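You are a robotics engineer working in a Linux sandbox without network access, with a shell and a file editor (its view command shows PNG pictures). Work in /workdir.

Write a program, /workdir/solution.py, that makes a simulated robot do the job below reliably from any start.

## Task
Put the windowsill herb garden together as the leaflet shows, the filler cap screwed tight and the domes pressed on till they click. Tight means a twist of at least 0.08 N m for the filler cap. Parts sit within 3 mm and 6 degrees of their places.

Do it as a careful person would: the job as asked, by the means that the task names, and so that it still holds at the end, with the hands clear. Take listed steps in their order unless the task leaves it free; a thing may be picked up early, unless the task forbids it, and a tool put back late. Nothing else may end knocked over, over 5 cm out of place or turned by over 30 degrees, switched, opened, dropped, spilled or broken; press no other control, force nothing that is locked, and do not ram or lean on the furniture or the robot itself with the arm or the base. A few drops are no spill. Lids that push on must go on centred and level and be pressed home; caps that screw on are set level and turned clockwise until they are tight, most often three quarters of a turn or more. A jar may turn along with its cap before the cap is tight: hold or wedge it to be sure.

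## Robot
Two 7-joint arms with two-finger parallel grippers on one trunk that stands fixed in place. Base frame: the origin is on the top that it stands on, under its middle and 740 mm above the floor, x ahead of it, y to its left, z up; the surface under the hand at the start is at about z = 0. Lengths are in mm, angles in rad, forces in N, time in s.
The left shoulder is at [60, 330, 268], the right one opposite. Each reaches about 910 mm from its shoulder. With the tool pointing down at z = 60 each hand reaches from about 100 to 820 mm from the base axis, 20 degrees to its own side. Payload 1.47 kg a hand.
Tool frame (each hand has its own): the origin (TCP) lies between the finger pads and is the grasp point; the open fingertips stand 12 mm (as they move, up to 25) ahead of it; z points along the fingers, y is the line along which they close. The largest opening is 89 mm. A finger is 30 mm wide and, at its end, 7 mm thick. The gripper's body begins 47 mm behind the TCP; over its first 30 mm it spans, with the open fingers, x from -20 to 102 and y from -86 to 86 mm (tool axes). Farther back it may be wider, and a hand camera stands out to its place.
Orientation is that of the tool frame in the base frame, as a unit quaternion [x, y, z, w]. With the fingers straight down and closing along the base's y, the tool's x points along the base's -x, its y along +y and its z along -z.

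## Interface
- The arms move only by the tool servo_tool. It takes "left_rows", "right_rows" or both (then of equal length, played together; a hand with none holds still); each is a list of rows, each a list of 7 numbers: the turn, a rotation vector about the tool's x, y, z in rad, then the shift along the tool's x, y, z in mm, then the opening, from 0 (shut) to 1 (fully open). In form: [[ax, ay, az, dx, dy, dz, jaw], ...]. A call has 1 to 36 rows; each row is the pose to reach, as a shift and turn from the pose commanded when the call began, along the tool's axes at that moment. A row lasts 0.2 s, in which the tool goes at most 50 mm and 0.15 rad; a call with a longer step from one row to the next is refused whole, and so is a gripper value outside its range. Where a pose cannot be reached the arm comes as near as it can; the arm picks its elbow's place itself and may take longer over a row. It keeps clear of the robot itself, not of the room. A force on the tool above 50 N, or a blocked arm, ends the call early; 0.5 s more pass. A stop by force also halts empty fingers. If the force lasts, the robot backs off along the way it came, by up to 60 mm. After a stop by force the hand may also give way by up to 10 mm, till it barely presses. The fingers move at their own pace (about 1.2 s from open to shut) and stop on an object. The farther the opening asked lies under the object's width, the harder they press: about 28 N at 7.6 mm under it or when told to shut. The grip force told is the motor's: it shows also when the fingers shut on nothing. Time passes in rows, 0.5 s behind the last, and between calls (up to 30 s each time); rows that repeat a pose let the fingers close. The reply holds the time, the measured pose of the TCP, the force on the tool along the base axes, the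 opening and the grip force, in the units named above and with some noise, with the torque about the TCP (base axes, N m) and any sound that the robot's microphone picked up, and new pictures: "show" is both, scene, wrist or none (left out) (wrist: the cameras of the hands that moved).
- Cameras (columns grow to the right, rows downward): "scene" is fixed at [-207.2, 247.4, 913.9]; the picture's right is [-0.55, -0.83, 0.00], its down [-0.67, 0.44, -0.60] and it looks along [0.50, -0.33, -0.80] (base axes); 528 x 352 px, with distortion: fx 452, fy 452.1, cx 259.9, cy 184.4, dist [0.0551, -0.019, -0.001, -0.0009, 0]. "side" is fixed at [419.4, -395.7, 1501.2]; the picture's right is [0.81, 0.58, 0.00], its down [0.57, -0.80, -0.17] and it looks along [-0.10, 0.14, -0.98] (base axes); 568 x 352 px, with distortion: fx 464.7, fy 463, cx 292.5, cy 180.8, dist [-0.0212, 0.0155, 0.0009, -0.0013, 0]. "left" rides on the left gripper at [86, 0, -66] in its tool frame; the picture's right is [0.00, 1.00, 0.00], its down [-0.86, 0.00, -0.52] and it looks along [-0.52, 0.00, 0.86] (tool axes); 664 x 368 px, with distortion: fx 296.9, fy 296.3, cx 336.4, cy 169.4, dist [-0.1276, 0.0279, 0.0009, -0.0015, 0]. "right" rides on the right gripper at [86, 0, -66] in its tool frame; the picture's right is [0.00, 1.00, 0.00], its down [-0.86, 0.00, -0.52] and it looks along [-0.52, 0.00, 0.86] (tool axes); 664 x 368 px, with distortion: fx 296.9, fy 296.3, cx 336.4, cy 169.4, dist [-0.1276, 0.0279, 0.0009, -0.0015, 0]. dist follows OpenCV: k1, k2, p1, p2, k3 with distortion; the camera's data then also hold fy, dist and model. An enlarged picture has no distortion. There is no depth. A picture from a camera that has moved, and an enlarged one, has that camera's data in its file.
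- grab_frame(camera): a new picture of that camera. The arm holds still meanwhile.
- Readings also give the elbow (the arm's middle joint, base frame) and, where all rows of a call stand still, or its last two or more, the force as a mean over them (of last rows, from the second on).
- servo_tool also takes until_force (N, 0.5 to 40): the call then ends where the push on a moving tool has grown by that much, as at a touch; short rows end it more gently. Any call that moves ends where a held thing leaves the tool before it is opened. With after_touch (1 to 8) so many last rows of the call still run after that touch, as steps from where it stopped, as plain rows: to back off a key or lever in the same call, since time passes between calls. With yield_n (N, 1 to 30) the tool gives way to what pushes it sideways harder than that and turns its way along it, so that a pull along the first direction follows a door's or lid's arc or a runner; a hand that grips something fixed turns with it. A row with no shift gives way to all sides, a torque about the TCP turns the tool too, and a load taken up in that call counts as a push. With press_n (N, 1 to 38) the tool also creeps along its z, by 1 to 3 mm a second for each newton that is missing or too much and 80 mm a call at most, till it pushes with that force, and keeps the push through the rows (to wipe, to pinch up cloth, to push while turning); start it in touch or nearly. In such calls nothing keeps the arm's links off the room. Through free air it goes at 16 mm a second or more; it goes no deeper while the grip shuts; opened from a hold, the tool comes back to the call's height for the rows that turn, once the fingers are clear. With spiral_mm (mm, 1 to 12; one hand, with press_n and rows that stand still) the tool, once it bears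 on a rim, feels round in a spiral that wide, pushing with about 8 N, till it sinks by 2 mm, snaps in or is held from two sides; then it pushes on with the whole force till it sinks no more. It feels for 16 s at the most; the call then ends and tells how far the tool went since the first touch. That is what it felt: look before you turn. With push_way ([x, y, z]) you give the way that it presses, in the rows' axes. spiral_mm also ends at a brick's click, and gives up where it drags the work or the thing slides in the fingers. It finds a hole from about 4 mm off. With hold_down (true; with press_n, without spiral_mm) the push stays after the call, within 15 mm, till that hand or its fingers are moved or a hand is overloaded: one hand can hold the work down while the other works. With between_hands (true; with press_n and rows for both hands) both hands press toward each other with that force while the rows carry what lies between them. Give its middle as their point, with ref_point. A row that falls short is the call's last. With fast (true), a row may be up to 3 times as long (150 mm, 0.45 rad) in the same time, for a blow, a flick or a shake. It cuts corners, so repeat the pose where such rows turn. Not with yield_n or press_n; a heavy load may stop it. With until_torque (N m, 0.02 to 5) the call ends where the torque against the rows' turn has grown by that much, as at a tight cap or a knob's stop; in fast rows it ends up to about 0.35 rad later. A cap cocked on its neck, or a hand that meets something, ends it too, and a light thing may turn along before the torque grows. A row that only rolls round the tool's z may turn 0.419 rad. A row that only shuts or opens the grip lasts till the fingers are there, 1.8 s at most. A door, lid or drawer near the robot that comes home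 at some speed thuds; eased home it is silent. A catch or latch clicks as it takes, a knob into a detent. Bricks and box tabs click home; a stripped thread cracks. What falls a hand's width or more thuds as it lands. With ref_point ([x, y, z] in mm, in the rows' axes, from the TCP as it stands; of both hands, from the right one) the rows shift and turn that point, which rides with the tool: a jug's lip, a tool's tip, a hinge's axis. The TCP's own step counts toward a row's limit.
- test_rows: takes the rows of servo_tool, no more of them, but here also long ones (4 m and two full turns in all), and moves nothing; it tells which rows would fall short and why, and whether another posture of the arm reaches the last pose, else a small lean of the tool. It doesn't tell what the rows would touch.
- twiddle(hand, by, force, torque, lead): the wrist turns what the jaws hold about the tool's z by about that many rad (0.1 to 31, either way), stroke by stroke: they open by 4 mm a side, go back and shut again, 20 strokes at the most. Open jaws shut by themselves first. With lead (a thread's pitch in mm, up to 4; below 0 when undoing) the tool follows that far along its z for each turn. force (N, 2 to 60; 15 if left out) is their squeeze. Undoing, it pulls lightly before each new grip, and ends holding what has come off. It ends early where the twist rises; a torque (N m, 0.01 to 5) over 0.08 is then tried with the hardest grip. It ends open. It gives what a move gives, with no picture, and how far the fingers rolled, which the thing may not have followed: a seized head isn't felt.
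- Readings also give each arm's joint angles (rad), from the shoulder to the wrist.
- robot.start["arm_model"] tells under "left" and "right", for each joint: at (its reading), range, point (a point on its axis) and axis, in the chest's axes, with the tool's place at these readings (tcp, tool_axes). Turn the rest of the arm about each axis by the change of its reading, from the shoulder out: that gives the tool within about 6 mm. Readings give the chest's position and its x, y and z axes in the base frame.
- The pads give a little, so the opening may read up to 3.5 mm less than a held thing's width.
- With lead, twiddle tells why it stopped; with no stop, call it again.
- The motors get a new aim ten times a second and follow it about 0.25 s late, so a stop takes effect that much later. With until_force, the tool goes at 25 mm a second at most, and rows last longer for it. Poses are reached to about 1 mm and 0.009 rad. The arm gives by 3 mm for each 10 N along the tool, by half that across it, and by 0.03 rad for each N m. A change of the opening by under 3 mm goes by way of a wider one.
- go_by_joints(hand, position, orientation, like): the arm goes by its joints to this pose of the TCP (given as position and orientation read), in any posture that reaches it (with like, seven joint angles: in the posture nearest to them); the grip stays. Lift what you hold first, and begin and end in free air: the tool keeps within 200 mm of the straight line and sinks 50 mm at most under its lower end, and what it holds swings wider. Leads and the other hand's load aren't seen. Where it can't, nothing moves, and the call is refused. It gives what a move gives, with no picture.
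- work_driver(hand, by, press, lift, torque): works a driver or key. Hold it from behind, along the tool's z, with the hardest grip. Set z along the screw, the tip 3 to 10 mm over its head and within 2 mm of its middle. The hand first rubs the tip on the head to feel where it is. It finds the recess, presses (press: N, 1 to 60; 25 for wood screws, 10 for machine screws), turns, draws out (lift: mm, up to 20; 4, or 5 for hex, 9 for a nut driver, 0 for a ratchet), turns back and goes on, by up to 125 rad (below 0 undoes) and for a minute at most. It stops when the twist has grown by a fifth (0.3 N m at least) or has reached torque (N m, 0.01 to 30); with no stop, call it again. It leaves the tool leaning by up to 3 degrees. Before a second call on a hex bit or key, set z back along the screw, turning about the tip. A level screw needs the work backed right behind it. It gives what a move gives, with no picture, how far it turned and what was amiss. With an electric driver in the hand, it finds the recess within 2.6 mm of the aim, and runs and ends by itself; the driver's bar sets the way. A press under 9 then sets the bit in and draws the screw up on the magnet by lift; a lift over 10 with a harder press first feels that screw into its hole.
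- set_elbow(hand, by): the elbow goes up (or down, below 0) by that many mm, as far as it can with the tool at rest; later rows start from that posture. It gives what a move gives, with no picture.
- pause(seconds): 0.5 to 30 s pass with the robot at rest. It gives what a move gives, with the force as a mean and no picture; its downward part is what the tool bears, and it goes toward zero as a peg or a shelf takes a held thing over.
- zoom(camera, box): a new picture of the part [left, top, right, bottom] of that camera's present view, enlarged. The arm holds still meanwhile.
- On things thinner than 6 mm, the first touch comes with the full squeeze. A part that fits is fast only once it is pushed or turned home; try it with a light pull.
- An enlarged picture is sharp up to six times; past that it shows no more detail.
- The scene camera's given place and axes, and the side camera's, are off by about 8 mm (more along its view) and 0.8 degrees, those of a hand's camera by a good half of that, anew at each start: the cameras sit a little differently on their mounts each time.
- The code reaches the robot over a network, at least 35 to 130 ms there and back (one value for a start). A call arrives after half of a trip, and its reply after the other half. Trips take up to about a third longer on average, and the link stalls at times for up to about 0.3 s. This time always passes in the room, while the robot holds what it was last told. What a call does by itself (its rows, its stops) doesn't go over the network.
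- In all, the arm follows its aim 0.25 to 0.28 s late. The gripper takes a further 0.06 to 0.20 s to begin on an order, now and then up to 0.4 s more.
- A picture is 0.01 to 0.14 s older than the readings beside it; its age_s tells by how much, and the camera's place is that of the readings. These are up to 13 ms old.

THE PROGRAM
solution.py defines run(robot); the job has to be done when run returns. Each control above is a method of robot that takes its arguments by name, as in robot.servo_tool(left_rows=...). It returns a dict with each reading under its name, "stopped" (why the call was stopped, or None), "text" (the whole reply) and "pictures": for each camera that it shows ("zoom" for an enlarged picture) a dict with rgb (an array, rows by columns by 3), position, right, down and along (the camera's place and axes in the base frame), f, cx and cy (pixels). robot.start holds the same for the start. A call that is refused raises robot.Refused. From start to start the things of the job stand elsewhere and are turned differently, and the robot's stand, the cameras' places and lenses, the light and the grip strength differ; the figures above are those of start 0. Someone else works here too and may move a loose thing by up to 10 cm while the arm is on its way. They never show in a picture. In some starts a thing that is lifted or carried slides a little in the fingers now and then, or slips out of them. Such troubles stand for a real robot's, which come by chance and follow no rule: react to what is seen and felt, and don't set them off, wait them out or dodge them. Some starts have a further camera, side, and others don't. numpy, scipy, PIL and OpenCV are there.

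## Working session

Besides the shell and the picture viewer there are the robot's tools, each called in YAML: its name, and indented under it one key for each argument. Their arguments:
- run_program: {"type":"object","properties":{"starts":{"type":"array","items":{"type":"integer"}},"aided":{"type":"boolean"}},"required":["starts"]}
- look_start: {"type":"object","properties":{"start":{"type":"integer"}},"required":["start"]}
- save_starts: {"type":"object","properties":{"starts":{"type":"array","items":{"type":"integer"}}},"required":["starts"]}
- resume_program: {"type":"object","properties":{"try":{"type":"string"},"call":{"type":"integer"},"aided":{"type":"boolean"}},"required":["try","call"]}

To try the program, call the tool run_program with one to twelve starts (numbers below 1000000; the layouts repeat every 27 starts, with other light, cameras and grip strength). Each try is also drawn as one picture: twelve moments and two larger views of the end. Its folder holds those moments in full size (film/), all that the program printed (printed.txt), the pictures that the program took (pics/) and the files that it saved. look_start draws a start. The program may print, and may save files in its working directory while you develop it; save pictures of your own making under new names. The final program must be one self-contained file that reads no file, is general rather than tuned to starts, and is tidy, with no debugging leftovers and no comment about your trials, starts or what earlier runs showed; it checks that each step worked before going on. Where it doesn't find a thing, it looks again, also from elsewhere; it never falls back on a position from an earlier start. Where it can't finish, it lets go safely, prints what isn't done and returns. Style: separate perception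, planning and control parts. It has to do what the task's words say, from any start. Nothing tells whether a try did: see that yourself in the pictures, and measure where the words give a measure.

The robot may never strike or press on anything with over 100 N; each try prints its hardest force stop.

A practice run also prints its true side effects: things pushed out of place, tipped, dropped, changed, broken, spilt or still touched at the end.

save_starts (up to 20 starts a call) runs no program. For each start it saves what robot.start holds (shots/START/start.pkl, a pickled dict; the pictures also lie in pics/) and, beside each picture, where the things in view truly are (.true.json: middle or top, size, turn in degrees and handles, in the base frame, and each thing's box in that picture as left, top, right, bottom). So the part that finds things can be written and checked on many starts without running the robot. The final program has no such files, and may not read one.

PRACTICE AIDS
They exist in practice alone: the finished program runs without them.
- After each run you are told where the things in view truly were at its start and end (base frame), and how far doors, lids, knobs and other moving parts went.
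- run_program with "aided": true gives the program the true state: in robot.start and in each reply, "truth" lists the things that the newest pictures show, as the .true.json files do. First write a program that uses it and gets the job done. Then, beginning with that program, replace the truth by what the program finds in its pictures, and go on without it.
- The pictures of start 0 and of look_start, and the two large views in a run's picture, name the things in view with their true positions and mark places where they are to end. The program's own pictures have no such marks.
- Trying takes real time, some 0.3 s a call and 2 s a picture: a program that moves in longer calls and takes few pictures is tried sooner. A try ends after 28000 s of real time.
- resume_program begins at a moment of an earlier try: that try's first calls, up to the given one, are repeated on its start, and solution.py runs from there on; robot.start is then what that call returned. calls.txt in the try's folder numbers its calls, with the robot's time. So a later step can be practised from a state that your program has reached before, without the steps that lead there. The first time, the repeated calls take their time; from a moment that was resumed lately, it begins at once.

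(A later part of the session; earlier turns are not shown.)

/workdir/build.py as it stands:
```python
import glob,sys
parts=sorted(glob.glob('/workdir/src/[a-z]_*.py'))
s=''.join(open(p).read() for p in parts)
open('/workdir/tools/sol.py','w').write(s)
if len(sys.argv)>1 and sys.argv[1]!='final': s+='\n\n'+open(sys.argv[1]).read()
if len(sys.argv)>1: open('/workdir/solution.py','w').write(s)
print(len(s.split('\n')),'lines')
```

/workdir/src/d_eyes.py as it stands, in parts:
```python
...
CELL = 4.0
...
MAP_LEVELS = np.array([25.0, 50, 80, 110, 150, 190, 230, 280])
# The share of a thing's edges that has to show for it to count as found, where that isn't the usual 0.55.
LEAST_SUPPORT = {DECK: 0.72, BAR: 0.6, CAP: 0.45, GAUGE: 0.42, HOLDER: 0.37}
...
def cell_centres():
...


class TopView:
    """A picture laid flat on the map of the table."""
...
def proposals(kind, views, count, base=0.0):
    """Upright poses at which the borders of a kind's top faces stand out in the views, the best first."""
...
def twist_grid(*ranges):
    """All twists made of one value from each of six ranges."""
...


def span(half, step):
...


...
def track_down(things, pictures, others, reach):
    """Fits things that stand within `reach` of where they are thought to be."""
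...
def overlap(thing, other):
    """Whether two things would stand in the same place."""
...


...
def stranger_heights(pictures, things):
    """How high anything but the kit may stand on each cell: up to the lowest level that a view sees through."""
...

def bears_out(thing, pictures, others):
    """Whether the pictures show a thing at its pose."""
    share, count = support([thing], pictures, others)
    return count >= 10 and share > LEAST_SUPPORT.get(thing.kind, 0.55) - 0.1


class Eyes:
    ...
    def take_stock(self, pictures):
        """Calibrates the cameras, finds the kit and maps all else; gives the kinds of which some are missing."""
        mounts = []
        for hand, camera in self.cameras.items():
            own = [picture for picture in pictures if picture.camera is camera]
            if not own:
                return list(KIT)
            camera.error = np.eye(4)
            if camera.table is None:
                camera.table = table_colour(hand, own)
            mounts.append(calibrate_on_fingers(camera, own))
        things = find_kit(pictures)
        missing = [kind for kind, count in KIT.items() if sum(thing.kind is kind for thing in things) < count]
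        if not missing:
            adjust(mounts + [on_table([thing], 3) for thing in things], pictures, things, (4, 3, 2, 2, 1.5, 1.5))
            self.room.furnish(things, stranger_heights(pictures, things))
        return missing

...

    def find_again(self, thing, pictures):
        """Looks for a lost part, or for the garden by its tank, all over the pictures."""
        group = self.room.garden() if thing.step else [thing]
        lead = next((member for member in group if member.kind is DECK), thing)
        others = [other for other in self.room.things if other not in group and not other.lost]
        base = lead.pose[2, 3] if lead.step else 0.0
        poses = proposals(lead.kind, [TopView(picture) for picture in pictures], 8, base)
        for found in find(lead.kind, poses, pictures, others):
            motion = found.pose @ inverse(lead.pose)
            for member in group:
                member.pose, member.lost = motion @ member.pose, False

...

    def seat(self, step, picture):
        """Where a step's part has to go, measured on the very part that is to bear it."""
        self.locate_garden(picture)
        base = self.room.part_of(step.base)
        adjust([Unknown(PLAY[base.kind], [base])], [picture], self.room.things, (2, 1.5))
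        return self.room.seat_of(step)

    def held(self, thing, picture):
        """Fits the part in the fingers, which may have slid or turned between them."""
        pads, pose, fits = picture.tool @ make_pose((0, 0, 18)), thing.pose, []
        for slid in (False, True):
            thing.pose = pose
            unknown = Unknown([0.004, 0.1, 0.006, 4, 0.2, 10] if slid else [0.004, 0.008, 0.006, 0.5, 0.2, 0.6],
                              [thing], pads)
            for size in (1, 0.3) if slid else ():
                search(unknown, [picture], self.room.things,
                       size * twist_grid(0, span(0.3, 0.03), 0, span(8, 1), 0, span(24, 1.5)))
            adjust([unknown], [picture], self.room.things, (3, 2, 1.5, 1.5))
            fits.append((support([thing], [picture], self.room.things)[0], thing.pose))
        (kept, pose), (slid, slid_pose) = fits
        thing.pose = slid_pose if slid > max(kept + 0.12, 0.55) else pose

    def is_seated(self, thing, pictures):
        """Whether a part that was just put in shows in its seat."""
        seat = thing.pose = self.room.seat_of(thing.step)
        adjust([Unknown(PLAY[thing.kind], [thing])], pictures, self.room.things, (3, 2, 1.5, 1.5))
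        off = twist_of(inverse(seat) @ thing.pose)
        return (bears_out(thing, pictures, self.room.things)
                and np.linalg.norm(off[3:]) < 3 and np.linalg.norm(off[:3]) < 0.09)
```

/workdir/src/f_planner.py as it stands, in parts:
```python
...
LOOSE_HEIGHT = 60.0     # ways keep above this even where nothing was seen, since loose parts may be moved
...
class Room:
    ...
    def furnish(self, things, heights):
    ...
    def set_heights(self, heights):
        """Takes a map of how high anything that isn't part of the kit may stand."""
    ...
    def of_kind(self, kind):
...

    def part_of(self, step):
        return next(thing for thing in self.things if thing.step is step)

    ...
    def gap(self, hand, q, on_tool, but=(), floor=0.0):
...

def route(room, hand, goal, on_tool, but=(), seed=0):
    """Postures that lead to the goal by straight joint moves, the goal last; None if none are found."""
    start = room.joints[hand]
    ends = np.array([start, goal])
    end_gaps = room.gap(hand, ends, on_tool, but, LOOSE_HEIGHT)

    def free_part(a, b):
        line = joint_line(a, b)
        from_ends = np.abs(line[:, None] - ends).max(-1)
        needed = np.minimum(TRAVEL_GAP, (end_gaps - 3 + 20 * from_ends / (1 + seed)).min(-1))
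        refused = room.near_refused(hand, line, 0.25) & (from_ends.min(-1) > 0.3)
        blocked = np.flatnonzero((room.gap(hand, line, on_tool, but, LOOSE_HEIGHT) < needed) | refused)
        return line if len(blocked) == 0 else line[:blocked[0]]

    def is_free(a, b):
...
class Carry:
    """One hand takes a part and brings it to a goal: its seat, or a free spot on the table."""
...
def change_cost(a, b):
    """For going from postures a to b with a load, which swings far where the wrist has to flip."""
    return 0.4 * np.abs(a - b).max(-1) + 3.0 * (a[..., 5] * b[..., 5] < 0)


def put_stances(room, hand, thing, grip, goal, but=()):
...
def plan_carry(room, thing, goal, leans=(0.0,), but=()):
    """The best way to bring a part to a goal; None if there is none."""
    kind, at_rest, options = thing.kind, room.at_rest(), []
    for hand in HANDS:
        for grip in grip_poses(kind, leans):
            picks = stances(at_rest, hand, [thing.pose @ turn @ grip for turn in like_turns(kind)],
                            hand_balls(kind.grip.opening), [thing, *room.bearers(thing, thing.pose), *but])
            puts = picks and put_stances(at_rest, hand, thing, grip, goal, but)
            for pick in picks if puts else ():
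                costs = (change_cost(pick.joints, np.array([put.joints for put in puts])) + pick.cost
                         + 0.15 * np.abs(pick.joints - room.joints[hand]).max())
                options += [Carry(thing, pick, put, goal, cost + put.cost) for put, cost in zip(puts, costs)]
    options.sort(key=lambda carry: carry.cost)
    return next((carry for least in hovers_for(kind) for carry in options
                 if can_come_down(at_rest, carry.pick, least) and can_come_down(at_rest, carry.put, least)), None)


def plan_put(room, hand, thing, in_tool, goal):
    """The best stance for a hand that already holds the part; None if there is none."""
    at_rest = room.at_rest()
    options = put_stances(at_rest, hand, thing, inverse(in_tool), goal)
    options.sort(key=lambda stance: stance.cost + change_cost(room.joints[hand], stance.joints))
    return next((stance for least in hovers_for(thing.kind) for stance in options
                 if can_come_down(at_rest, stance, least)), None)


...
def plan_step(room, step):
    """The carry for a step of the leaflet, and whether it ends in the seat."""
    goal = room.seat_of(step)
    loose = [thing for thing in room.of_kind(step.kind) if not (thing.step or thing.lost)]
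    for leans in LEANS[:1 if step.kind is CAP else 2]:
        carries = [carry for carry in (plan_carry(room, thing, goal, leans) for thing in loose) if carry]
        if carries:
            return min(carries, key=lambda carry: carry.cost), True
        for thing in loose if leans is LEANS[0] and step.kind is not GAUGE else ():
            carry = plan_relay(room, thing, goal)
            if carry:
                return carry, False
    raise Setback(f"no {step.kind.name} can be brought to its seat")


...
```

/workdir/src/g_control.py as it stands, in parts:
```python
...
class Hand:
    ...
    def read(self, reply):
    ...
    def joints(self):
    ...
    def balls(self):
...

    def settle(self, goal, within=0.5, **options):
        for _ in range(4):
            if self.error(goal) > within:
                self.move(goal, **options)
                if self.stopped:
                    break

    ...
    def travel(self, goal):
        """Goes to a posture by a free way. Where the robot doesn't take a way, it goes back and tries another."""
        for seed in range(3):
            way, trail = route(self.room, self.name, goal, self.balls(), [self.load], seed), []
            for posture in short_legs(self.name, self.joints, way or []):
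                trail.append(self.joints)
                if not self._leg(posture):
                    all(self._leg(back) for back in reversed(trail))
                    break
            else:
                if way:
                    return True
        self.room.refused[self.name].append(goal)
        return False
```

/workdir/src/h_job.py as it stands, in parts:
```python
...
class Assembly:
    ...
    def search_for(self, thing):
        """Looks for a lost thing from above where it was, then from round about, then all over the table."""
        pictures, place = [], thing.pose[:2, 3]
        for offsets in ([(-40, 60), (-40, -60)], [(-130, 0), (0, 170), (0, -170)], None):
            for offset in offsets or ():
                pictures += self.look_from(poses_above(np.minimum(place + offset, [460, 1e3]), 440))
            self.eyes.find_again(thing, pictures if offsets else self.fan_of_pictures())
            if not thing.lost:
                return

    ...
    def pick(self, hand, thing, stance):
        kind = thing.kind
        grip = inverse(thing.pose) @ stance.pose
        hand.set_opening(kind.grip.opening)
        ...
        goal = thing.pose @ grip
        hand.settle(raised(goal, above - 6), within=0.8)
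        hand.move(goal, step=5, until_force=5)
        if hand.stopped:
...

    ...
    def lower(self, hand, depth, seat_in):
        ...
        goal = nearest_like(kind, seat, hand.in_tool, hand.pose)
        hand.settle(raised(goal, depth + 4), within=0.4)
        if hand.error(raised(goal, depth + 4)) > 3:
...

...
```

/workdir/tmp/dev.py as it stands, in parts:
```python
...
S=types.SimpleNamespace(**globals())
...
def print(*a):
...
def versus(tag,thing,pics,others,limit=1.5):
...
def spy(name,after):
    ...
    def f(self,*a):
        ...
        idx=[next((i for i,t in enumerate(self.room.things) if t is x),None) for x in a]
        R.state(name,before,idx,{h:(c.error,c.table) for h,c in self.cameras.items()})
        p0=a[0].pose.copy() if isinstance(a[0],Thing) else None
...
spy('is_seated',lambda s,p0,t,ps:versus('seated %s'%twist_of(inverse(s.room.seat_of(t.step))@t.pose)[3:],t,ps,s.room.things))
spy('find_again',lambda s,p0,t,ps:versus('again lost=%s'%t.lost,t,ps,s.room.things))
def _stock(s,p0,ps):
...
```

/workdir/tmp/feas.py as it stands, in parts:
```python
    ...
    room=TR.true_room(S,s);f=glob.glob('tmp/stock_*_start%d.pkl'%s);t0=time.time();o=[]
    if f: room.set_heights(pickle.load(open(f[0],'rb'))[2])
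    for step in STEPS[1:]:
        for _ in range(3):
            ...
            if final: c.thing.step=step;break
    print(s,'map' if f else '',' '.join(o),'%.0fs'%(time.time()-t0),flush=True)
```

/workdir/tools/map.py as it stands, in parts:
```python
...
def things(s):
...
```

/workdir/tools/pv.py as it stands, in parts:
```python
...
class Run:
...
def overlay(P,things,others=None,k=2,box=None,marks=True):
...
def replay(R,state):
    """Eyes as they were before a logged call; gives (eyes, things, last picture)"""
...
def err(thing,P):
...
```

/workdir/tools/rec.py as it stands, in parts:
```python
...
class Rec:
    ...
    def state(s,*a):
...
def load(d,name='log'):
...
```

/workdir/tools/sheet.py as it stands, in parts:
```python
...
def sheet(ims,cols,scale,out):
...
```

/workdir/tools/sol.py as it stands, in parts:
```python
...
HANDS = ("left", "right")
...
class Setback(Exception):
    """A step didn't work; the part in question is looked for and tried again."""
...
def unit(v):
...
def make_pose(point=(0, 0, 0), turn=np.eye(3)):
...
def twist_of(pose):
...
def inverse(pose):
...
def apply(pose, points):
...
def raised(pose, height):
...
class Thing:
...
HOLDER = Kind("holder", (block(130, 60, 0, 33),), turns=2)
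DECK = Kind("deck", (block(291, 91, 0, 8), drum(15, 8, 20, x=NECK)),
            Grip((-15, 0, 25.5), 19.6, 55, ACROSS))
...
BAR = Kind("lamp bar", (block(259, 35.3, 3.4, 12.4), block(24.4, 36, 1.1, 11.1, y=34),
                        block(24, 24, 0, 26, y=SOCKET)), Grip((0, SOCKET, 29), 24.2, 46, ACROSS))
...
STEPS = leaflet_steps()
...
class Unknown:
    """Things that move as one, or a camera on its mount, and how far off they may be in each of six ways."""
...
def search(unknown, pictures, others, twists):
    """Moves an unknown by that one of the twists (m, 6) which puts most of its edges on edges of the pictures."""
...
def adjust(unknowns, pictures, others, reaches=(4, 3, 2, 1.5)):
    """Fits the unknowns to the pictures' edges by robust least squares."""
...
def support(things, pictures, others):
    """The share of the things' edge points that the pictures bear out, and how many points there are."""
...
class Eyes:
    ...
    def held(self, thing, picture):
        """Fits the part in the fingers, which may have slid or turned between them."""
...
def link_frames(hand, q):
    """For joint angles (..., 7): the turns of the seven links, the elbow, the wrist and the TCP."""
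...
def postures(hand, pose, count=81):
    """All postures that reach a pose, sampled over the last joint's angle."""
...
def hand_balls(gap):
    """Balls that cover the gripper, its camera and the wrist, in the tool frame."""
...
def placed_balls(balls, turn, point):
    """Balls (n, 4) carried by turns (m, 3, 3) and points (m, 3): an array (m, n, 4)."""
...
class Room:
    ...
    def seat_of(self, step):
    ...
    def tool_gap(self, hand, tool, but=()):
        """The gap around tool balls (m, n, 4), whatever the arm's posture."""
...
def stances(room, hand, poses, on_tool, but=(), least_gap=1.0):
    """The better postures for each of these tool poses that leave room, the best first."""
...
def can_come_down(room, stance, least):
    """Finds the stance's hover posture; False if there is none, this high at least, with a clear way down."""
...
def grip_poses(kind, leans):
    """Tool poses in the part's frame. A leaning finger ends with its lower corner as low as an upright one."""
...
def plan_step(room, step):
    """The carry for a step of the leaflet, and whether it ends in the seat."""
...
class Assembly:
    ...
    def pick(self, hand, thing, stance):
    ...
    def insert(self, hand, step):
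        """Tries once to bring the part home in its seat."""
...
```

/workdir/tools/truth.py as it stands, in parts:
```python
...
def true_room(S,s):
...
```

```bash
cd /workdir && cat > tmp/noise.py <<'E'
import sys,glob;sys.path.insert(0,'tools')
import rec,numpy as np
from scipy.spatial.transform import Rotation as Ro
np.set_printoptions(precision=2,suppress=True)
pairs=[];Z=[]
for d in glob.glob('runs/013_start*'):
    prev={};last={}
    for e in rec.load(d):
        r=e['reply']
        if e['call']=='servo_tool':
            h='left' if 'left_rows' in e['kw'] else 'right';row=np.array(e['kw'][h+'_rows'][-1])
            p0,q0=last[h];R0=Ro.from_quat(q0);res=np.r_[np.array(r[h+'_position'])-p0-R0.apply(row[3:6]),100*(Ro.from_quat(r[h+'_orientation'])*(R0*Ro.from_rotvec(row[:3])).inv()).as_rotvec()]
            ok=not r.get('stopped') and 'press_n' not in e['kw'] and abs(res).max()<5
            if np.abs(row[:6]).max()<1e-9:
                if ok: Z.append(res)
            elif ok:
                if prev.get(h) is not None: pairs.append(np.r_[prev[h],res,np.linalg.norm(row[3:6])])
                prev[h]=res
            if not ok: prev[h]=None
        elif e['call']!='grab_frame': prev={}
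        for h in('left','right'):
            if h+'_position' in r: last[h]=(np.array(r[h+'_position']),r[h+'_orientation'])
P=np.array(pairs)
for name,m in(('small',P[:,12]<2),('large',P[:,12]>20)):
    Q=P[m];print(name,len(Q),'std',Q[:,6:12].std(0),'corr',np.array([np.corrcoef(Q[:,i],Q[:,6+i])[0,1] for i in range(6)]))
print('zero rows',np.std(Z,0))
E
python3 tmp/noise.py
cat > tmp/slide.py <<'E'
import sys,glob;sys.path.insert(0,'tools')
import rec,numpy as np
from scipy.spatial.transform import Rotation as Ro
np.set_printoptions(precision=1,suppress=True)
for d in sorted(sum([glob.glob('runs/%s_start*'%a) for a in sys.argv[1:]],[])):
    last={};ref={};T={}
    for e in rec.load(d):
        r=e['reply']
        for h in('left','right'):
            if h+'_position' in r: last[h]=(np.array(r[h+'_position']),Ro.from_quat(r[h+'_orientation']),r[h+'_finger_gap'],r[h+'_grasp_force'])
        if e['call']=='grab_frame':
            h=e['kw']['camera'];p,R,g,f=last[h]
            c=[t for t in r.get('truth',[]) if t['name'].split()[-1] in('deck','cap','gauge','basket','plug','dome','post','bar')]
            if not c: continue
            t=min(c,key=lambda t:np.linalg.norm(np.array(t['centre'])-p-R.apply([0,0,25])));loc=R.inv().apply(np.array(t['centre'])-p)
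            if f>8 and h in ref and ref[h][0]==t['name']:
                if np.abs(loc-ref[h][1]).max()>1.6 or (abs(t['tilt']-ref[h][2])>1.5 and R.as_matrix()[2,2]<-.995): print(d[5:],e['n'],t['name'],loc-ref[h][1],'tilt',ref[h][2],t['tilt'],'tool %.0f'%np.degrees(np.arccos(-R.as_matrix()[2,2])))
                ref[h]=(t['name'],loc,t['tilt'])
            elif f<8: ref.pop(h,None);T[h]={x['name']+str(i):x for i,x in enumerate(c)}
        if e['call']=='servo_tool':
            h='left' if 'left_rows' in e['kw'] else 'right'
            if h not in ref and last[h][3]>8 and h in T:
                p,R,g,f=last[h];t=min(T[h].values(),key=lambda t:np.linalg.norm(np.array(t['centre'])-p-R.apply([0,0,25])))
                ref[h]=(t['name'],R.inv().apply(np.array(t['centre'])-p),t['tilt'])
E
python3 tmp/slide.py 011 013; python3 tools/sheet.py 013_start0 '#474#' 1 1
```

```text
small 522 std [0.52 0.54 0.54 0.34 0.33 0.29] corr [-0.19 -0.26 -0.28 -0.33 -0.35 -0.27]
large 226 std [1.1  1.07 1.17 0.22 0.2  0.17] corr [-0.25 -0.19 -0.12 -0.22 -0.09 -0.22]
zero rows [0.32 0.26 0.2  0.18 0.15 0.12]
011_start17 300 seedling plug [-0.6  0.8  2. ] tilt 0 0 tool 0
011_start17 463 lamp post [ 0.  -0.2  1.8] tilt 0 0 tool 0
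011_start4 167 plant basket [-0.3 -0.9 34.5] tilt 0 0 tool 0
011_start6 91 filler cap [-1.7 -0.2 -1.1] tilt 0 1 tool 0
011_start6 93 filler cap [ 0.2  0.3 -2.2] tilt 1 1 tool 1
011_start6 455 lamp post [ 1.2 -0.3 20.3] tilt 0 0 tool 0
011_start6 464 lamp post [-2.3  2.1 -2. ] tilt 1 2 tool 0
011_start7 390 dome [ 0.4 -0.7 34.8] tilt 0 0 tool 0
013_start0 474 lamp bar [ 0.2 -0.3 -0.3] tilt 0 2 tool 2
013_start4 64 garden deck [-135.8  -73.3  277.9] tilt 0 9 tool 31
013_start5 148 filler cap [2.1 0.7 0.6] tilt 0 0 tool 0
013_start5 150 filler cap [-2.5 -0.3 -0.3] tilt 0 0 tool 0
013_start5 563 lamp bar [ 0.1  0.1 -0.2] tilt 0 2 tool 0
013_start8 70 garden deck [-156.8  108.   273.7] tilt 0 0 tool 31
1
```

View /workdir/tmp/a.png

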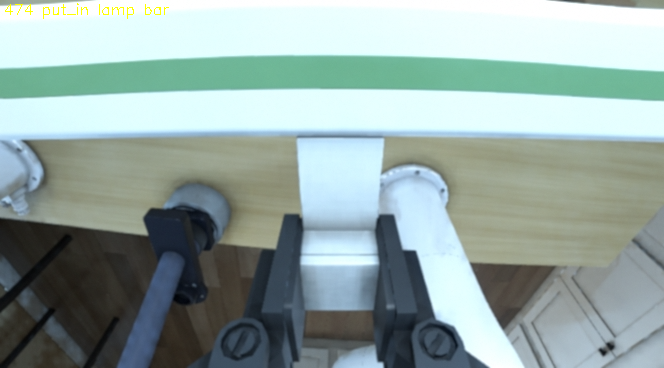

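```bash
cd /workdir && cat > tmp/r2.py <<'E'
import sys;sys.path.insert(0,'tools')
from pv import *
ims=[]
for s,kind,dbg in ((5,'basket',1),(18,'basket',1),(18,'lamp bar',1)):
    R=Run('013_start%d'%s)
    for st in [x for x in rec.load('runs/'+R.name,'states') if x[1]=='held']:
        E,(t,_),P=replay(R,st)
        if t.kind.name!=kind: continue
        p0=t.pose;e0=err(t,P);s0=S.support([t],[P],E.room.things);a=overlay(P,[t],E.room.things,k=2,box=[220,130,450,330])
        E.held(t,P);d=S.twist_of(S.inverse(p0)@t.pose)
        print(s,st[0],kind,e0[:3],'%.2f %d'%s0,'->',err(t,P)[:3],'%.2f'%S.support([t],[P],E.room.things)[0],np.degrees(d[:2]))
        if np.abs(d[3:]).max()>1.5 and len(ims)<6: ims+=[a,overlay(P,[t],E.room.things,k=2,box=[220,130,450,330]),overlay(P,[t],k=2,box=[220,130,450,330],marks=False)]
sheet(ims,3,1,'tmp/a.png')
E
python3 tmp/r2.py
```

```text
5 238 basket [0.28 0.58 0.4 ] 0.71 62 -> [-0.87 -3.5   3.29] 0.87 [ 7.81 -2.06]
5 240 basket [-0.47 -3.95  3.22] 0.70 67 -> [-0.49 -4.03  3.32] 0.70 [0.04 0.02]
5 242 basket [ 0.32 -3.22  3.71] 0.75 67 -> [ 0.28 -3.28  3.7 ] 0.76 [0.09 0.01]
5 270 basket [ 0.05  0.45 -0.1 ] 0.77 71 -> [0.2  0.27 0.14] 0.76 [-0.07 -0.01]
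5 272 basket [-0.03 -0.56 -0.16] 0.83 71 -> [-0.03 -0.63 -0.07] 0.83 [-0.    0.03]
5 274 basket [ 0.4  -0.61  0.73] 0.87 71 -> [ 0.37 -0.66  0.73] 0.87 [-0.05  0.04]
5 301 basket [-0.5  -0.11 -0.4 ] 0.87 61 -> [-0.52 -0.26 -0.01] 0.92 [-0.01  0.02]
5 308 basket [-0.19  0.35 -0.31] 0.90 62 -> [-0.15  0.25 -0.21] 0.92 [-0.04 -0.04]
5 310 basket [0.09 0.48 0.59] 0.95 61 -> [0.06 0.48 0.56] 0.95 [ 0.06 -0.  ]
18 188 basket [0.09 0.35 0.5 ] 0.65 66 -> [0.31 0.45 1.05] 0.68 [ 0.04 -0.05]
18 190 basket [-0.4   0.27  0.85] 0.91 66 -> [-0.3   0.35  1.  ] 0.94 [ 0.08 -0.07]
18 192 basket [-0.22 -0.53  0.5 ] 0.91 66 -> [-0.1  -0.47  0.56] 0.92 [ 0.08 -0.09]
18 219 basket [ 0.15  0.24 -0.4 ] 0.52 69 -> [0.23 0.4  0.36] 0.77 [ 0.1  -0.08]
18 221 basket [-0.04 -0.16  0.26] 0.91 69 -> [ 0.17 -0.1   0.37] 0.91 [ 0.11 -0.04]
18 223 basket [-0.13  0.1   0.37] 0.87 69 -> [-0.07  0.12  0.42] 0.87 [ 0.03 -0.01]
18 263 basket [0.71 0.6  0.1 ] 0.84 70 -> [0.25 0.61 0.52] 0.88 [0.   0.07]
18 265 basket [0.33 0.04 0.02] 0.64 69 -> [ 1.74  0.31 -2.55] 0.79 [ 0.  -0.1]
18 267 basket [ 0.98  0.35 -1.95] 0.72 68 -> [ 1.1   0.41 -1.98] 0.70 [ 0.02 -0.12]
18 510 lamp bar [-0.05  0.1   0.46] 0.29 129 -> [0.36 1.46 1.97] 0.94 [-0.25  0.09]
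18 515 lamp bar [-0.53  0.71  1.28] 0.83 125 -> [-0.72  0.99  1.44] 0.84 [-0.29  0.06]
18 517 lamp bar [0.04 0.86 1.85] 0.85 123 -> [-0.06  0.93  1.91] 0.87 [-0.16  0.04]
18 526 lamp bar [-0.58  0.78  1.35] 0.82 123 -> [-0.64  0.82  1.48] 0.81 [-0.02  0.05]
18 528 lamp bar [-0.79  1.28  1.48] 0.82 123 -> [-0.85  1.28  1.58] 0.84 [0.02 0.05]
```

View /workdir/tmp/a.png

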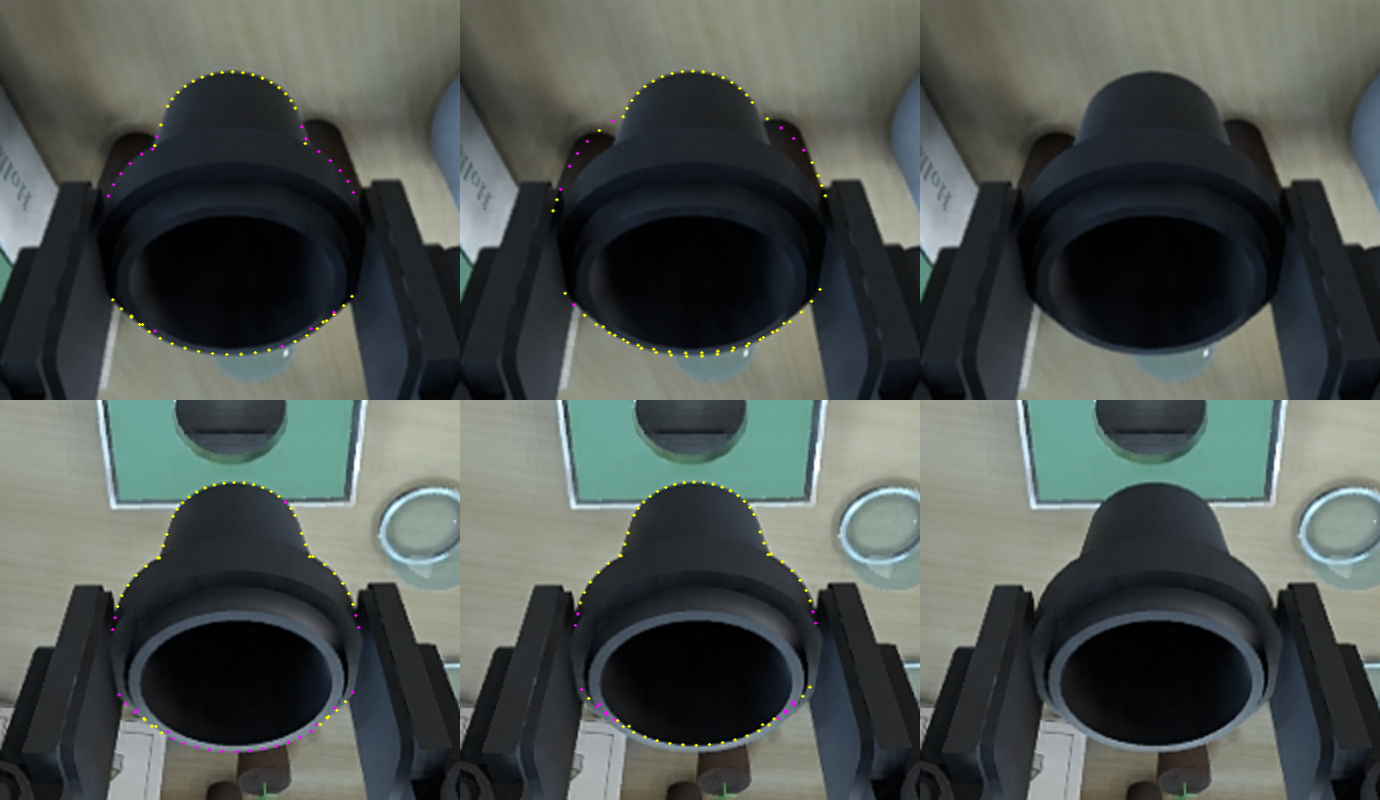

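```bash
cd /workdir && python3 - <<'E'
p='src/d_eyes.py';s=open(p).read()
s=s.replace('''def bears_out(thing, pictures, others):''','''def leaning_leaflet(heights, deck):
    """Trims the map behind the deck, where the leaflet leans back on its easel and no view sees through."""
    x, y = np.moveaxis(cell_centres()[..., :2] - deck.pose[:2, 3], -1, 0)
    behind = (x > 0) & (np.abs(y) < 300)
    depth = CELL * np.cumsum(np.maximum.accumulate(behind & (heights > 0)), 0)
    return np.where(behind, np.minimum(heights, LEAFLET_SLOPE * depth), heights)


def bears_out(thing, pictures, others):''')
s=s.replace('''# The share of a thing's edges''','''LEAFLET_SLOPE = 2.7
# The share of a thing's edges''')
s=s.replace('''            self.room.furnish(things, stranger_heights(pictures, things))
''','''            deck = next(thing for thing in things if thing.kind is DECK)
            self.room.furnish(things, leaning_leaflet(stranger_heights(pictures, things), deck))
''')
old=s[s.index('    def held(self'):s.index('    def is_seated')]
new='''    def held(self, thing, picture):
        """Fits the part in the fingers. It may have slid down between them, and the lopsided bar may have swung."""
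        across, up = picture.tool[:3, 1], thing.pose[:3, 2]
        level = unit(np.cross(across, up))
        pads = make_pose(apply(picture.tool, (0, 0, 18)), np.c_[level, across, np.cross(level, across)])
        swing, pose, fits = 0.3 if thing.kind is BAR else 0.045, thing.pose, []
        for slid in (False, True):
            thing.pose = pose
            unknown = Unknown([0.004, swing / 3 if slid else 0.008, 0.006, 0.5, 0.2, 10 if slid else 0.6],
                              [thing], pads)
            for size in (1, 0.3) if slid else ():
                search(unknown, [picture], self.room.things,
                       size * twist_grid(0, span(swing, 0.015), 0, span(1, 1), 0, span(24, 1)))
            adjust([unknown], [picture], self.room.things, (3, 2, 1.5, 1.5))
            fits.append((support([thing], [picture], self.room.things)[0], thing.pose))
        (kept, pose), (slid, slid_pose) = fits
        thing.pose = slid_pose if slid > max(kept + 0.2, 0.55) else pose

'''
s=s.replace(old,new)
old=s[s.index('    def find_again(self'):s.index('    def seat(self')]
new='''    def find_again(self, pictures):
        """Looks for the lost things all over the pictures. Loose parts that don't show in their places join them."""
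        room, views = self.room, [TopView(picture) for picture in pictures]
        for thing in room.loose():
            known = [other for other in room.things if not other.lost]
            share, count = support([thing], pictures, known)
            thing.lost |= count > 30 and share < 0.25
        for thing in room.things:
            if thing.lost:
                self._find_group(room.garden() if thing.step else [thing], pictures, views)

    def _find_group(self, group, pictures, views):
        """Looks for things that have moved as one, by that of them which shows best."""
        lead = next((member for member in group if member.kind is DECK), group[0])
        known = [other for other in self.room.things if other not in group and not other.lost]
        places = [inverse(lead.pose) @ member.pose for member in group]
        best = LEAST_SUPPORT.get(lead.kind, 0.55)
        for pose in [lead.pose] + proposals(lead.kind, views, 8, lead.pose[2, 3] if lead.step else 0.0):
            trial = [Thing(member.kind, pose @ place, member.step) for member, place in zip(group, places)]
            if not any(overlap(trial[0], other) for other in known):
                track_down(trial, pictures, known + trial, 6)
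                share, count = support(trial, pictures, known + trial)
                if share * count / (count + 10) > best:
                    best = share * count / (count + 10)
                    for member, found in zip(group, trial):
                        member.pose, member.lost = found.pose, False

    def locate_garden(self, picture):
        """Fits all that is put together so far as one piece, unless a part in the hand hides it."""
        garden = self.room.garden()
        if support(garden, [picture], self.room.things)[1] < 40:
            return
        poses = [thing.pose for thing in garden]
        track_down(garden, [picture], self.room.things, 4)
        if support(garden, [picture], self.room.things)[0] < 0.4:
            for thing, pose in zip(garden, poses):
                thing.pose = pose
            garden[0].lost = True
            raise Setback("the tank isn't where it was")

'''
s=s.replace(old,new)
open(p,'w').write(s)

p='src/f_planner.py';s=open(p).read()
s=s.replace('''    def part_of(self, step):''','''    def loose(self):
        return [thing for thing in self.things if not thing.step and thing.kind is not HOLDER]

    def part_of(self, step):''')
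s=s.replace('''    """For going from postures a to b with a load, which swings far where the wrist has to flip."""
    return 0.4 * np.abs(a - b).max(-1) + 3.0 * (a[..., 5] * b[..., 5] < 0)
''','''    """For going from postures a to b with a load. The wrist mustn't flip, which would swing the load about."""
    return np.where(a[..., 5] * b[..., 5] > 0, 0.4 * np.abs(a - b).max(-1), np.inf)
''')
s=s.replace('''                options += [Carry(thing, pick, put, goal, cost + put.cost) for put, cost in zip(puts, costs)]
''','''                options += [Carry(thing, pick, put, goal, cost + put.cost)
                            for put, cost in zip(puts, costs) if np.isfinite(cost)]
''')
s=s.replace('''    options = put_stances(at_rest, hand, thing, inverse(in_tool), goal)
    options.sort(key=lambda stance: stance.cost + change_cost(room.joints[hand], stance.joints))
''','''    options = put_stances(at_rest, hand, thing, inverse(in_tool), goal)
    for stance in options:
        stance.cost += change_cost(room.joints[hand], stance.joints)
    options = sorted((stance for stance in options if np.isfinite(stance.cost)), key=lambda stance: stance.cost)
''')
s=s.replace('''def route(room, hand, goal, on_tool, but=(), seed=0):
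    """Postures that lead to the goal by straight joint moves, the goal last; None if none are found."""
    start = room.joints[hand]
    ends = np.array([start, goal])
    end_gaps = room.gap(hand, ends, on_tool, but, LOOSE_HEIGHT)
''','''def lean_of(hand, q):
    return np.arccos(np.clip(-link_frames(hand, q)[0][6][..., 2, 2], -1, 1))


def route(room, hand, goal, on_tool, load=None, seed=0):
    """Postures that lead to the goal by straight joint moves, the goal last; None if none are found."""
    start, but = room.joints[hand], [load]
    ends = np.array([start, goal])
    end_gaps = room.gap(hand, ends, on_tool, but, LOOSE_HEIGHT)
    most_lean = lean_of(hand, ends).max() + 0.5 + 0.2 * seed if load else np.pi
''')
s=s.replace('''        blocked = np.flatnonzero((room.gap(hand, line, on_tool, but, LOOSE_HEIGHT) < needed) | refused)
''','''        blocked = np.flatnonzero((room.gap(hand, line, on_tool, but, LOOSE_HEIGHT) < needed) | refused
                                 | (lean_of(hand, line) > most_lean))
''')
s=s.replace('''    loose = [thing for thing in room.of_kind(step.kind) if not (thing.step or thing.lost)]
''','''    loose = [thing for thing in room.loose() if thing.kind is step.kind and not thing.lost]
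''')
open(p,'w').write(s)
p='src/g_control.py';s=open(p).read()
s=s.replace("self.balls(), [self.load], seed)","self.balls(), self.load, seed)")
s=s.replace("def settle(self, goal, within=0.5,","def settle(self, goal, within=1.0,")
open(p,'w').write(s)
p='src/h_job.py';s=open(p).read()
s=s.replace("hand.settle(raised(goal, above - 6), within=0.8)","hand.settle(raised(goal, above - 6))").replace("within=0.4","within=0.6")
s=s.replace("self.eyes.find_again(thing, pictures if","self.eyes.find_again(pictures if")
open(p,'w').write(s)
p='tmp/dev.py';s=open(p).read()
s=s.replace("""spy('find_again',lambda s,p0,t,ps:versus('again lost=%s'%t.lost,t,ps,s.room.things))""","""spy('find_again',lambda s,p0,ps:[versus('again lost=%s'%t.lost,t,ps,s.room.things) for t,p in zip(s.room.things,R.before) if t.lost or p[3] or np.abs(t.pose-p[1]).max()>1e-6])""").replace("        R.state(","        R.before=before;R.state(")
open(p,'w').write(s)
E
python3 build.py tmp/dev.py; python3 tmp/r2.py | awk '{print}' | cut -c1-110 | sed -n '1p;17p;19p'; ls tmp/stock_*; grep -n "of_kind" src/*.py
```

```text
1887 lines
5 238 basket [0.28 0.58 0.4 ] 0.71 62 -> [0.16 0.42 0.71] 0.74 [-0.14  0.06]
18 265 basket [0.33 0.04 0.02] 0.64 69 -> [0.22 0.05 0.16] 0.64 [ 0.01 -0.04]
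18 510 lamp bar [-0.05  0.1   0.46] 0.29 129 -> [0.36 1.42 1.94] 0.94 [-0.24  0.08]
tmp/stock_009_start1.pkl
tmp/stock_009_start10.pkl
tmp/stock_009_start12.pkl
tmp/stock_009_start18.pkl
tmp/stock_011_start0.pkl
tmp/stock_011_start17.pkl
tmp/stock_011_start2.pkl
tmp/stock_011_start3.pkl
tmp/stock_011_start4.pkl
tmp/stock_011_start5.pkl
tmp/stock_011_start6.pkl
tmp/stock_011_start7.pkl
tmp/stock_011_start9.pkl
src/f_planner.py:62:    def of_kind(self, kind):
```

```bash
cd /workdir && grep -h 'held.*lamp bar' runs/013_start{0,2,5,18}/trace.txt | cut -c1-120; cat > tmp/r3.py <<'E'
import sys;sys.path.insert(0,'tools')
from pv import *
ims=[]
for s in (18,5):
    R=Run('013_start%d'%s)
    for st in [x for x in rec.load('runs/'+R.name,'states') if x[1]=='held']:
        E,(t,_),P=replay(R,st)
        if t.kind is not S.BAR: continue
        ims.append(overlay(P,[t],E.room.things,k=1));E.held(t,P);ims.append(overlay(P,[t],E.room.things,k=1));break
sheet(ims,2,1,'tmp/a.png')
E
python3 tmp/r3.py
python3 - <<'E'
p='/workdir/tmp/feas.py';s=open(p).read()
s=s.replace("""    if f: room.set_heights(pickle.load(open(f[0],'rb'))[2])
""","""    g=sorted(glob.glob('runs/*_start%d/heights.pkl'%s))
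    if f or g: room.set_heights(leaning_leaflet(pickle.load(open(g[-1],'rb')) if g else pickle.load(open(f[0],'rb'))[2],room.of_kind(DECK)[0]))
""").replace("'map' if f","'map' if f or g")
open(p,'w').write(s)
E
(python3 tmp/feas.py 0 1 2 3 4 5 6 7 8 9 > tmp/o1.txt & python3 tmp/feas.py 10 11 12 13 14 15 16 17 18 19 > tmp/o2.txt; wait); cat tmp/o1.txt tmp/o2.txt
```

```text
   > held d[-0.3  0.1  1.1] p1.9 lamp bar 0.96/105 err [-0.1 -0.6  0.3] tilt 1.8/0 yaw 0.3
   > held d[0.1 0.  0.1] p0.1 lamp bar 0.92/104 err [-0.6 -0.4  0. ] tilt 0.3/2 yaw 0.3
   > held d[-0.1 -0.  -0. ] p-0.0 lamp bar 0.93/105 err [-0.1  0.2  0.5] tilt 0.1/2 yaw 0.4
   > held d[ 0.  -0.  -0.1] p-0.1 lamp bar 0.95/105 err [-0.4 -0.  -0.2] tilt 0.1/2 yaw 0.4
   > held d[-0.4  0.1 -0.1] p0.5 lamp bar 1.00/139 err [-0.2 -0.4  0.7] tilt 0.3/0 yaw 0.4
   > held d[-0.  0. -0.] p0.2 lamp bar 0.99/139 err [ 0.  -0.5  0.2] tilt 0.3/0 yaw 0.5
   > held d[0. 0. 0.] p-0.0 lamp bar 0.99/139 err [-0.4 -0.3  0. ] tilt 0.3/0 yaw -0.0
   > held d[ 0.   0.  -0.3] p-0.2 lamp bar 0.86/36 err [0.3 0.4 0.1] tilt 0.4/0 yaw -0.1
   > held d[-0.1  0.   0. ] p0.1 lamp bar 0.75/36 err [ 0.3 -0.1  0.5] tilt 0.3/0 yaw -0.3
   > held d[ 0.1 -0.   0.1] p0.0 lamp bar 0.72/36 err [ 0.3 -0.4  0.6] tilt 0.4/1 yaw 0.7
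   > held d[ 0.3 -0.   0.1] p0.7 lamp bar 0.95/143 err [-0.2 -0.2 -0.2] tilt 1.0/0 yaw 0.1
   > held d[ 0.1 -0.  -0.5] p0.3 lamp bar 0.96/144 err [ 0.3 -0.3  1.8] tilt 0.3/0 yaw 0.5
   > held d[ 0.4 -0.   0.4] p-0.9 lamp bar 0.93/146 err [ 0.3 -0.4  0.4] tilt 0.6/2 yaw 0.6
   > held d[ 0.7 -0.  -1.8] p0.3 lamp bar 0.94/124 err [0.4 1.5 2. ] tilt 0.2/0 yaw -0.5 BIG
   > held d[ 0.2 -0.2 -0.1] p0.3 lamp bar 0.84/123 err [-0.7  1.   1.4] tilt 0.5/0 yaw 0.2
   > held d[ 0.  -0.1 -0. ] p0.2 lamp bar 0.87/123 err [-0.1  0.9  1.9] tilt 0.0/0 yaw -0.3
   > held d[-0.  -0.  -0.1] p0.0 lamp bar 0.81/123 err [-0.6  0.8  1.5] tilt 0.7/1 yaw -0.4
   > held d[-0.  -0.  -0.1] p-0.0 lamp bar 0.84/123 err [-0.9  1.3  1.6] tilt 0.4/0 yaw -0.4 BIG
0 map eckR capR ugeR ketL ketR ketR lugR lugL lugR omeL omeR omeR ostR barR 13s
1 map eckL capL ugeL ketR ketL ketL lugL lugL lugL omeL omeL omeL ostR barL 9s
2 map eckL capR ugeR ketR ketL ketR lugR lugL lugL omeR> omeR omeL omeL ostR barR 13s
3 map eckL capR ugeR ketR ketL ketR>~0.4 ketL lugR lugL lugL omeR omeL omeL ostR barR 10s
4 map eckR~0.2 capR ugeR ketR ketL ketL lugR lugL lugL>~0.4 lugL omeR omeL omeL ostR barR 15s
5 map eckL capL>~0.4 capL ugeR ketL ketL ketL> ketR lugL lugR lugL omeL omeR omeR ostR barR 15s
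6 map eckL capR ugeR~0.4 ketL ketL ketL lugL lugL lugR omeL omeL omeR ostR barR 14s
7 map eckL capR>~0.4 capR ugeR ketL ketR ketR lugL lugR lugL omeL omeL omeL>~0.4 omeL ostR barR 15s
8 map eckR~0.2 capR ugeR ketR ketR ketR lugR lugR lugR omeR omeR omeL ostR barR 8s
9 map eckL capR ugeL ketL ketL ketL> ketL lugL lugL lugL> lugL omeL omeL omeL ostR barR 15s
10 map eckR capR ugeR ketR ketR ketR lugR lugR lugR omeR omeR omeR>~0.4 omeR ostR barR 11s
11  eckL capR>~0.4 capR ugeR ketR ketR ketR>~0.4 ketL lugL lugL lugR omeL omeL omeL ostR barR 16s
12 map eckR capR ugeR ketL ketL ketL lugL lugL lugL omeL omeL omeL ostL barR 10s
13  eckL capR ugeL ketL ketR ketL lugL lugR lugR> lugR omeL omeL omeR>~0.4 omeR ostR barR 13s
14  eckR capL ugeR ketL ketL ketL>~0.4 ketL lugL lugL lugL omeL omeL omeL ostR barR 12s
15  eckL capR>~0.4 capL ugeR ketL ketL ketR lugL lugL lugR omeL omeL omeL> omeR ostR barR 16s
16  eckL capL ugeR ketL ketL ketR>~0.4 ketL lugL lugR lugR omeL omeL> omeR omeL ostR barR 17s
17 map eckR capR ugeR~0.4 ketR ketR ketR lugR lugR lugR omeR omeR omeR ostR barR 11s
18 map eckL capR ugeR ketL ketL ketR lugL lugL lugL omeL omeL omeL ostR~0.4 barR~0.4 12s
19  eckL capL ugeL ketL ketL ketL> ketL lugL lugL lugR omeL omeL omeR ostR barR 12s
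```

View /workdir/tmp/a.png

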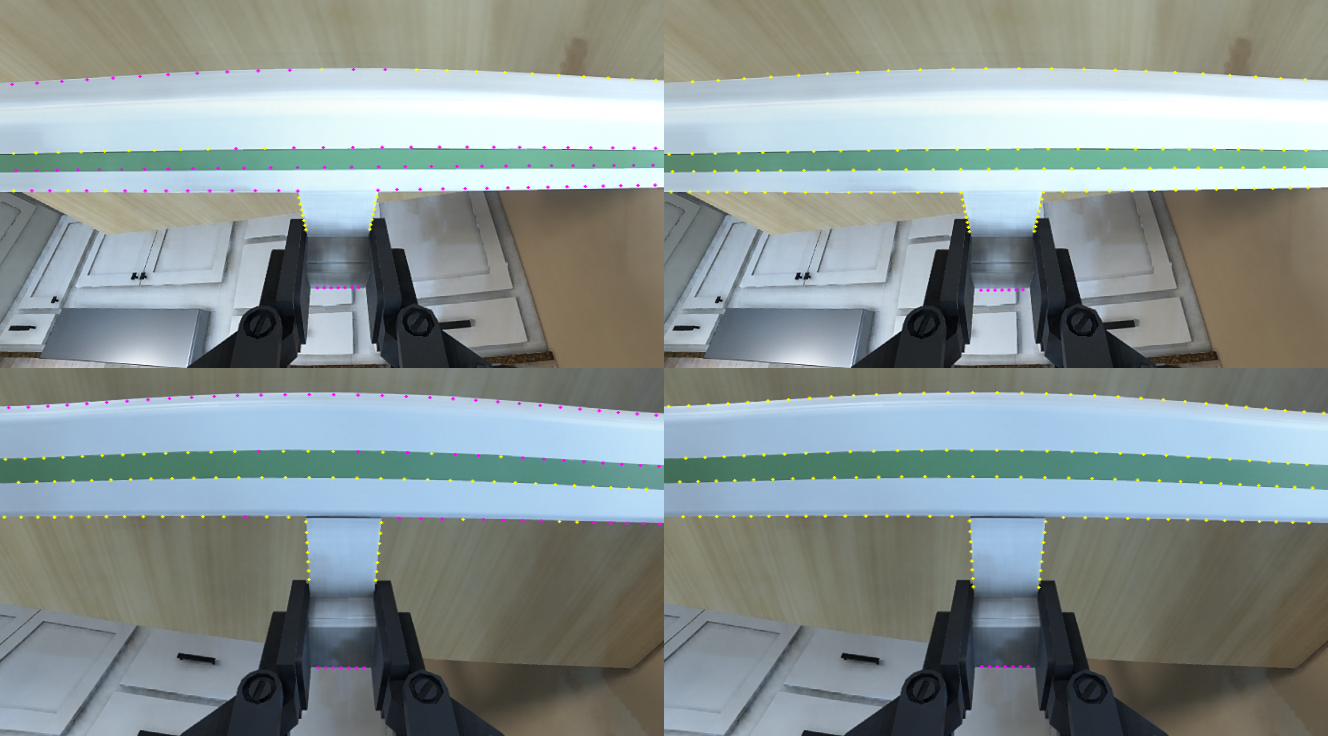

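```bash
cd /workdir && cat > tmp/f8.py <<'E'
import sys,time,pickle,glob;sys.path.insert(0,'tools')
import sol as S,truth as TR,numpy as np,cv2
from sol import *
np.set_printoptions(precision=1,suppress=True,linewidth=200)
for s in (4,8):
    room=TR.true_room(S,s);deck=room.of_kind(DECK)[0];room.set_heights(leaning_leaflet(pickle.load(open('runs/013_start%d/heights.pkl'%s,'rb')),deck))
    goal=room.seat_of(STEPS[1])
    for hand in HANDS:
      for g in grip_poses(DECK,(0.0,)):
        for name,pose,on,but in(('pick',deck.pose@g,hand_balls(55),[deck]),('put',goal@g,hand_balls(31),[deck,room.things[0]])):
            tool=placed_balls(on,pose[None,:3,:3],pose[None,:3,3]);q=postures(hand,pose)
            st=stances(room,hand,[pose],on,but)
            print(s,hand,name,'head',pose[:2,0],'toolgap',room.tool_gap(hand,tool,but),'n+',(q[:,5]>0).sum(),'n-',(q[:,5]<0).sum(),[('+' if x.joints[5]>0 else '-','%.1f'%x.cost,can_come_down(room,x,45) and 3-len(x.heights)) for x in st])
    c,f=plan_step(room,STEPS[1]);print(c.pick.joints,c.put.joints,c.pick.pose[:3,[0,2]].T,c.cost)
E
python3 tmp/f8.py
```

```text
4 left pick head [ 1.  -0.1] toolgap [-12.] n+ 0 n- 0 []
4 left put head [1. 0.] toolgap [25.7] n+ 41 n- 0 [('+', '1.3', 1), ('+', '1.7', 1), ('+', '2.5', 1), ('+', '2.8', 1)]
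4 left pick head [-1.   0.1] toolgap [15.7] n+ 0 n- 0 []
4 left put head [-1. -0.] toolgap [25.7] n+ 41 n- 0 [('+', '1.3', 1), ('+', '1.7', 1), ('+', '2.6', 1), ('+', '2.9', 1)]
4 right pick head [ 1.  -0.1] toolgap [-12.] n+ 53 n- 56 []
4 right put head [1. 0.] toolgap [71.9] n+ 50 n- 76 [('-', '0.2', 1), ('-', '0.3', 1), ('-', '0.4', 1), ('-', '0.5', 1)]
4 right pick head [-1.   0.1] toolgap [15.7] n+ 47 n- 56 [('+', '0.1', 3), ('+', '0.3', 1), ('+', '0.4', 1), ('+', '0.5', 1)]
4 right put head [-1. -0.] toolgap [60.9] n+ 46 n- 80 [('-', '0.3', 1), ('-', '0.3', 1), ('-', '0.4', 1), ('-', '0.5', 1)]
[-0.9  0.5  0.9  2.3 -0.5  0.8 -2.7] [ 0.7 -0.6 -0.8  2.9 -0.5  1.  -2.8] [[-1.   0.1  0.2]
 [-0.2  0.  -1. ]] 0.6749031625499964
8 left pick head [1. 0.] toolgap [-12.] n+ 24 n- 0 []
8 left put head [ 1. -0.] toolgap [-12.8] n+ 39 n- 0 []
8 left pick head [-1. -0.] toolgap [11.5] n+ 21 n- 0 [('+', '1.7', 3), ('+', '2.9', 3), ('+', '3.1', 3), ('+', '3.3', 3)]
8 left put head [-1.  0.] toolgap [-12.8] n+ 39 n- 0 []
8 right pick head [1. 0.] toolgap [-12.] n+ 56 n- 61 []
8 right put head [ 1. -0.] toolgap [75.9] n+ 20 n- 78 [('-', '0.3', 1), ('-', '0.7', 1), ('-', '0.8', 1), ('-', '0.9', 1)]
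8 right pick head [-1. -0.] toolgap [11.5] n+ 49 n- 63 [('+', '0.4', 1), ('+', '0.5', 1), ('+', '0.5', 1), ('+', '0.6', 1)]
8 right put head [-1.  0.] toolgap [26.2] n+ 20 n- 82 [('-', '0.6', 3), ('-', '1.0', 3), ('-', '1.1', 3), ('-', '1.1', 3)]
[-1.2  0.4  1.2  2.5 -0.5  0.8 -2.7] [ 0.3 -0.6 -0.1  3.  -0.   0.9 -2.9] [[-1.  -0.   0.2]
 [-0.2 -0.  -1. ]] 1.137137318541259
```

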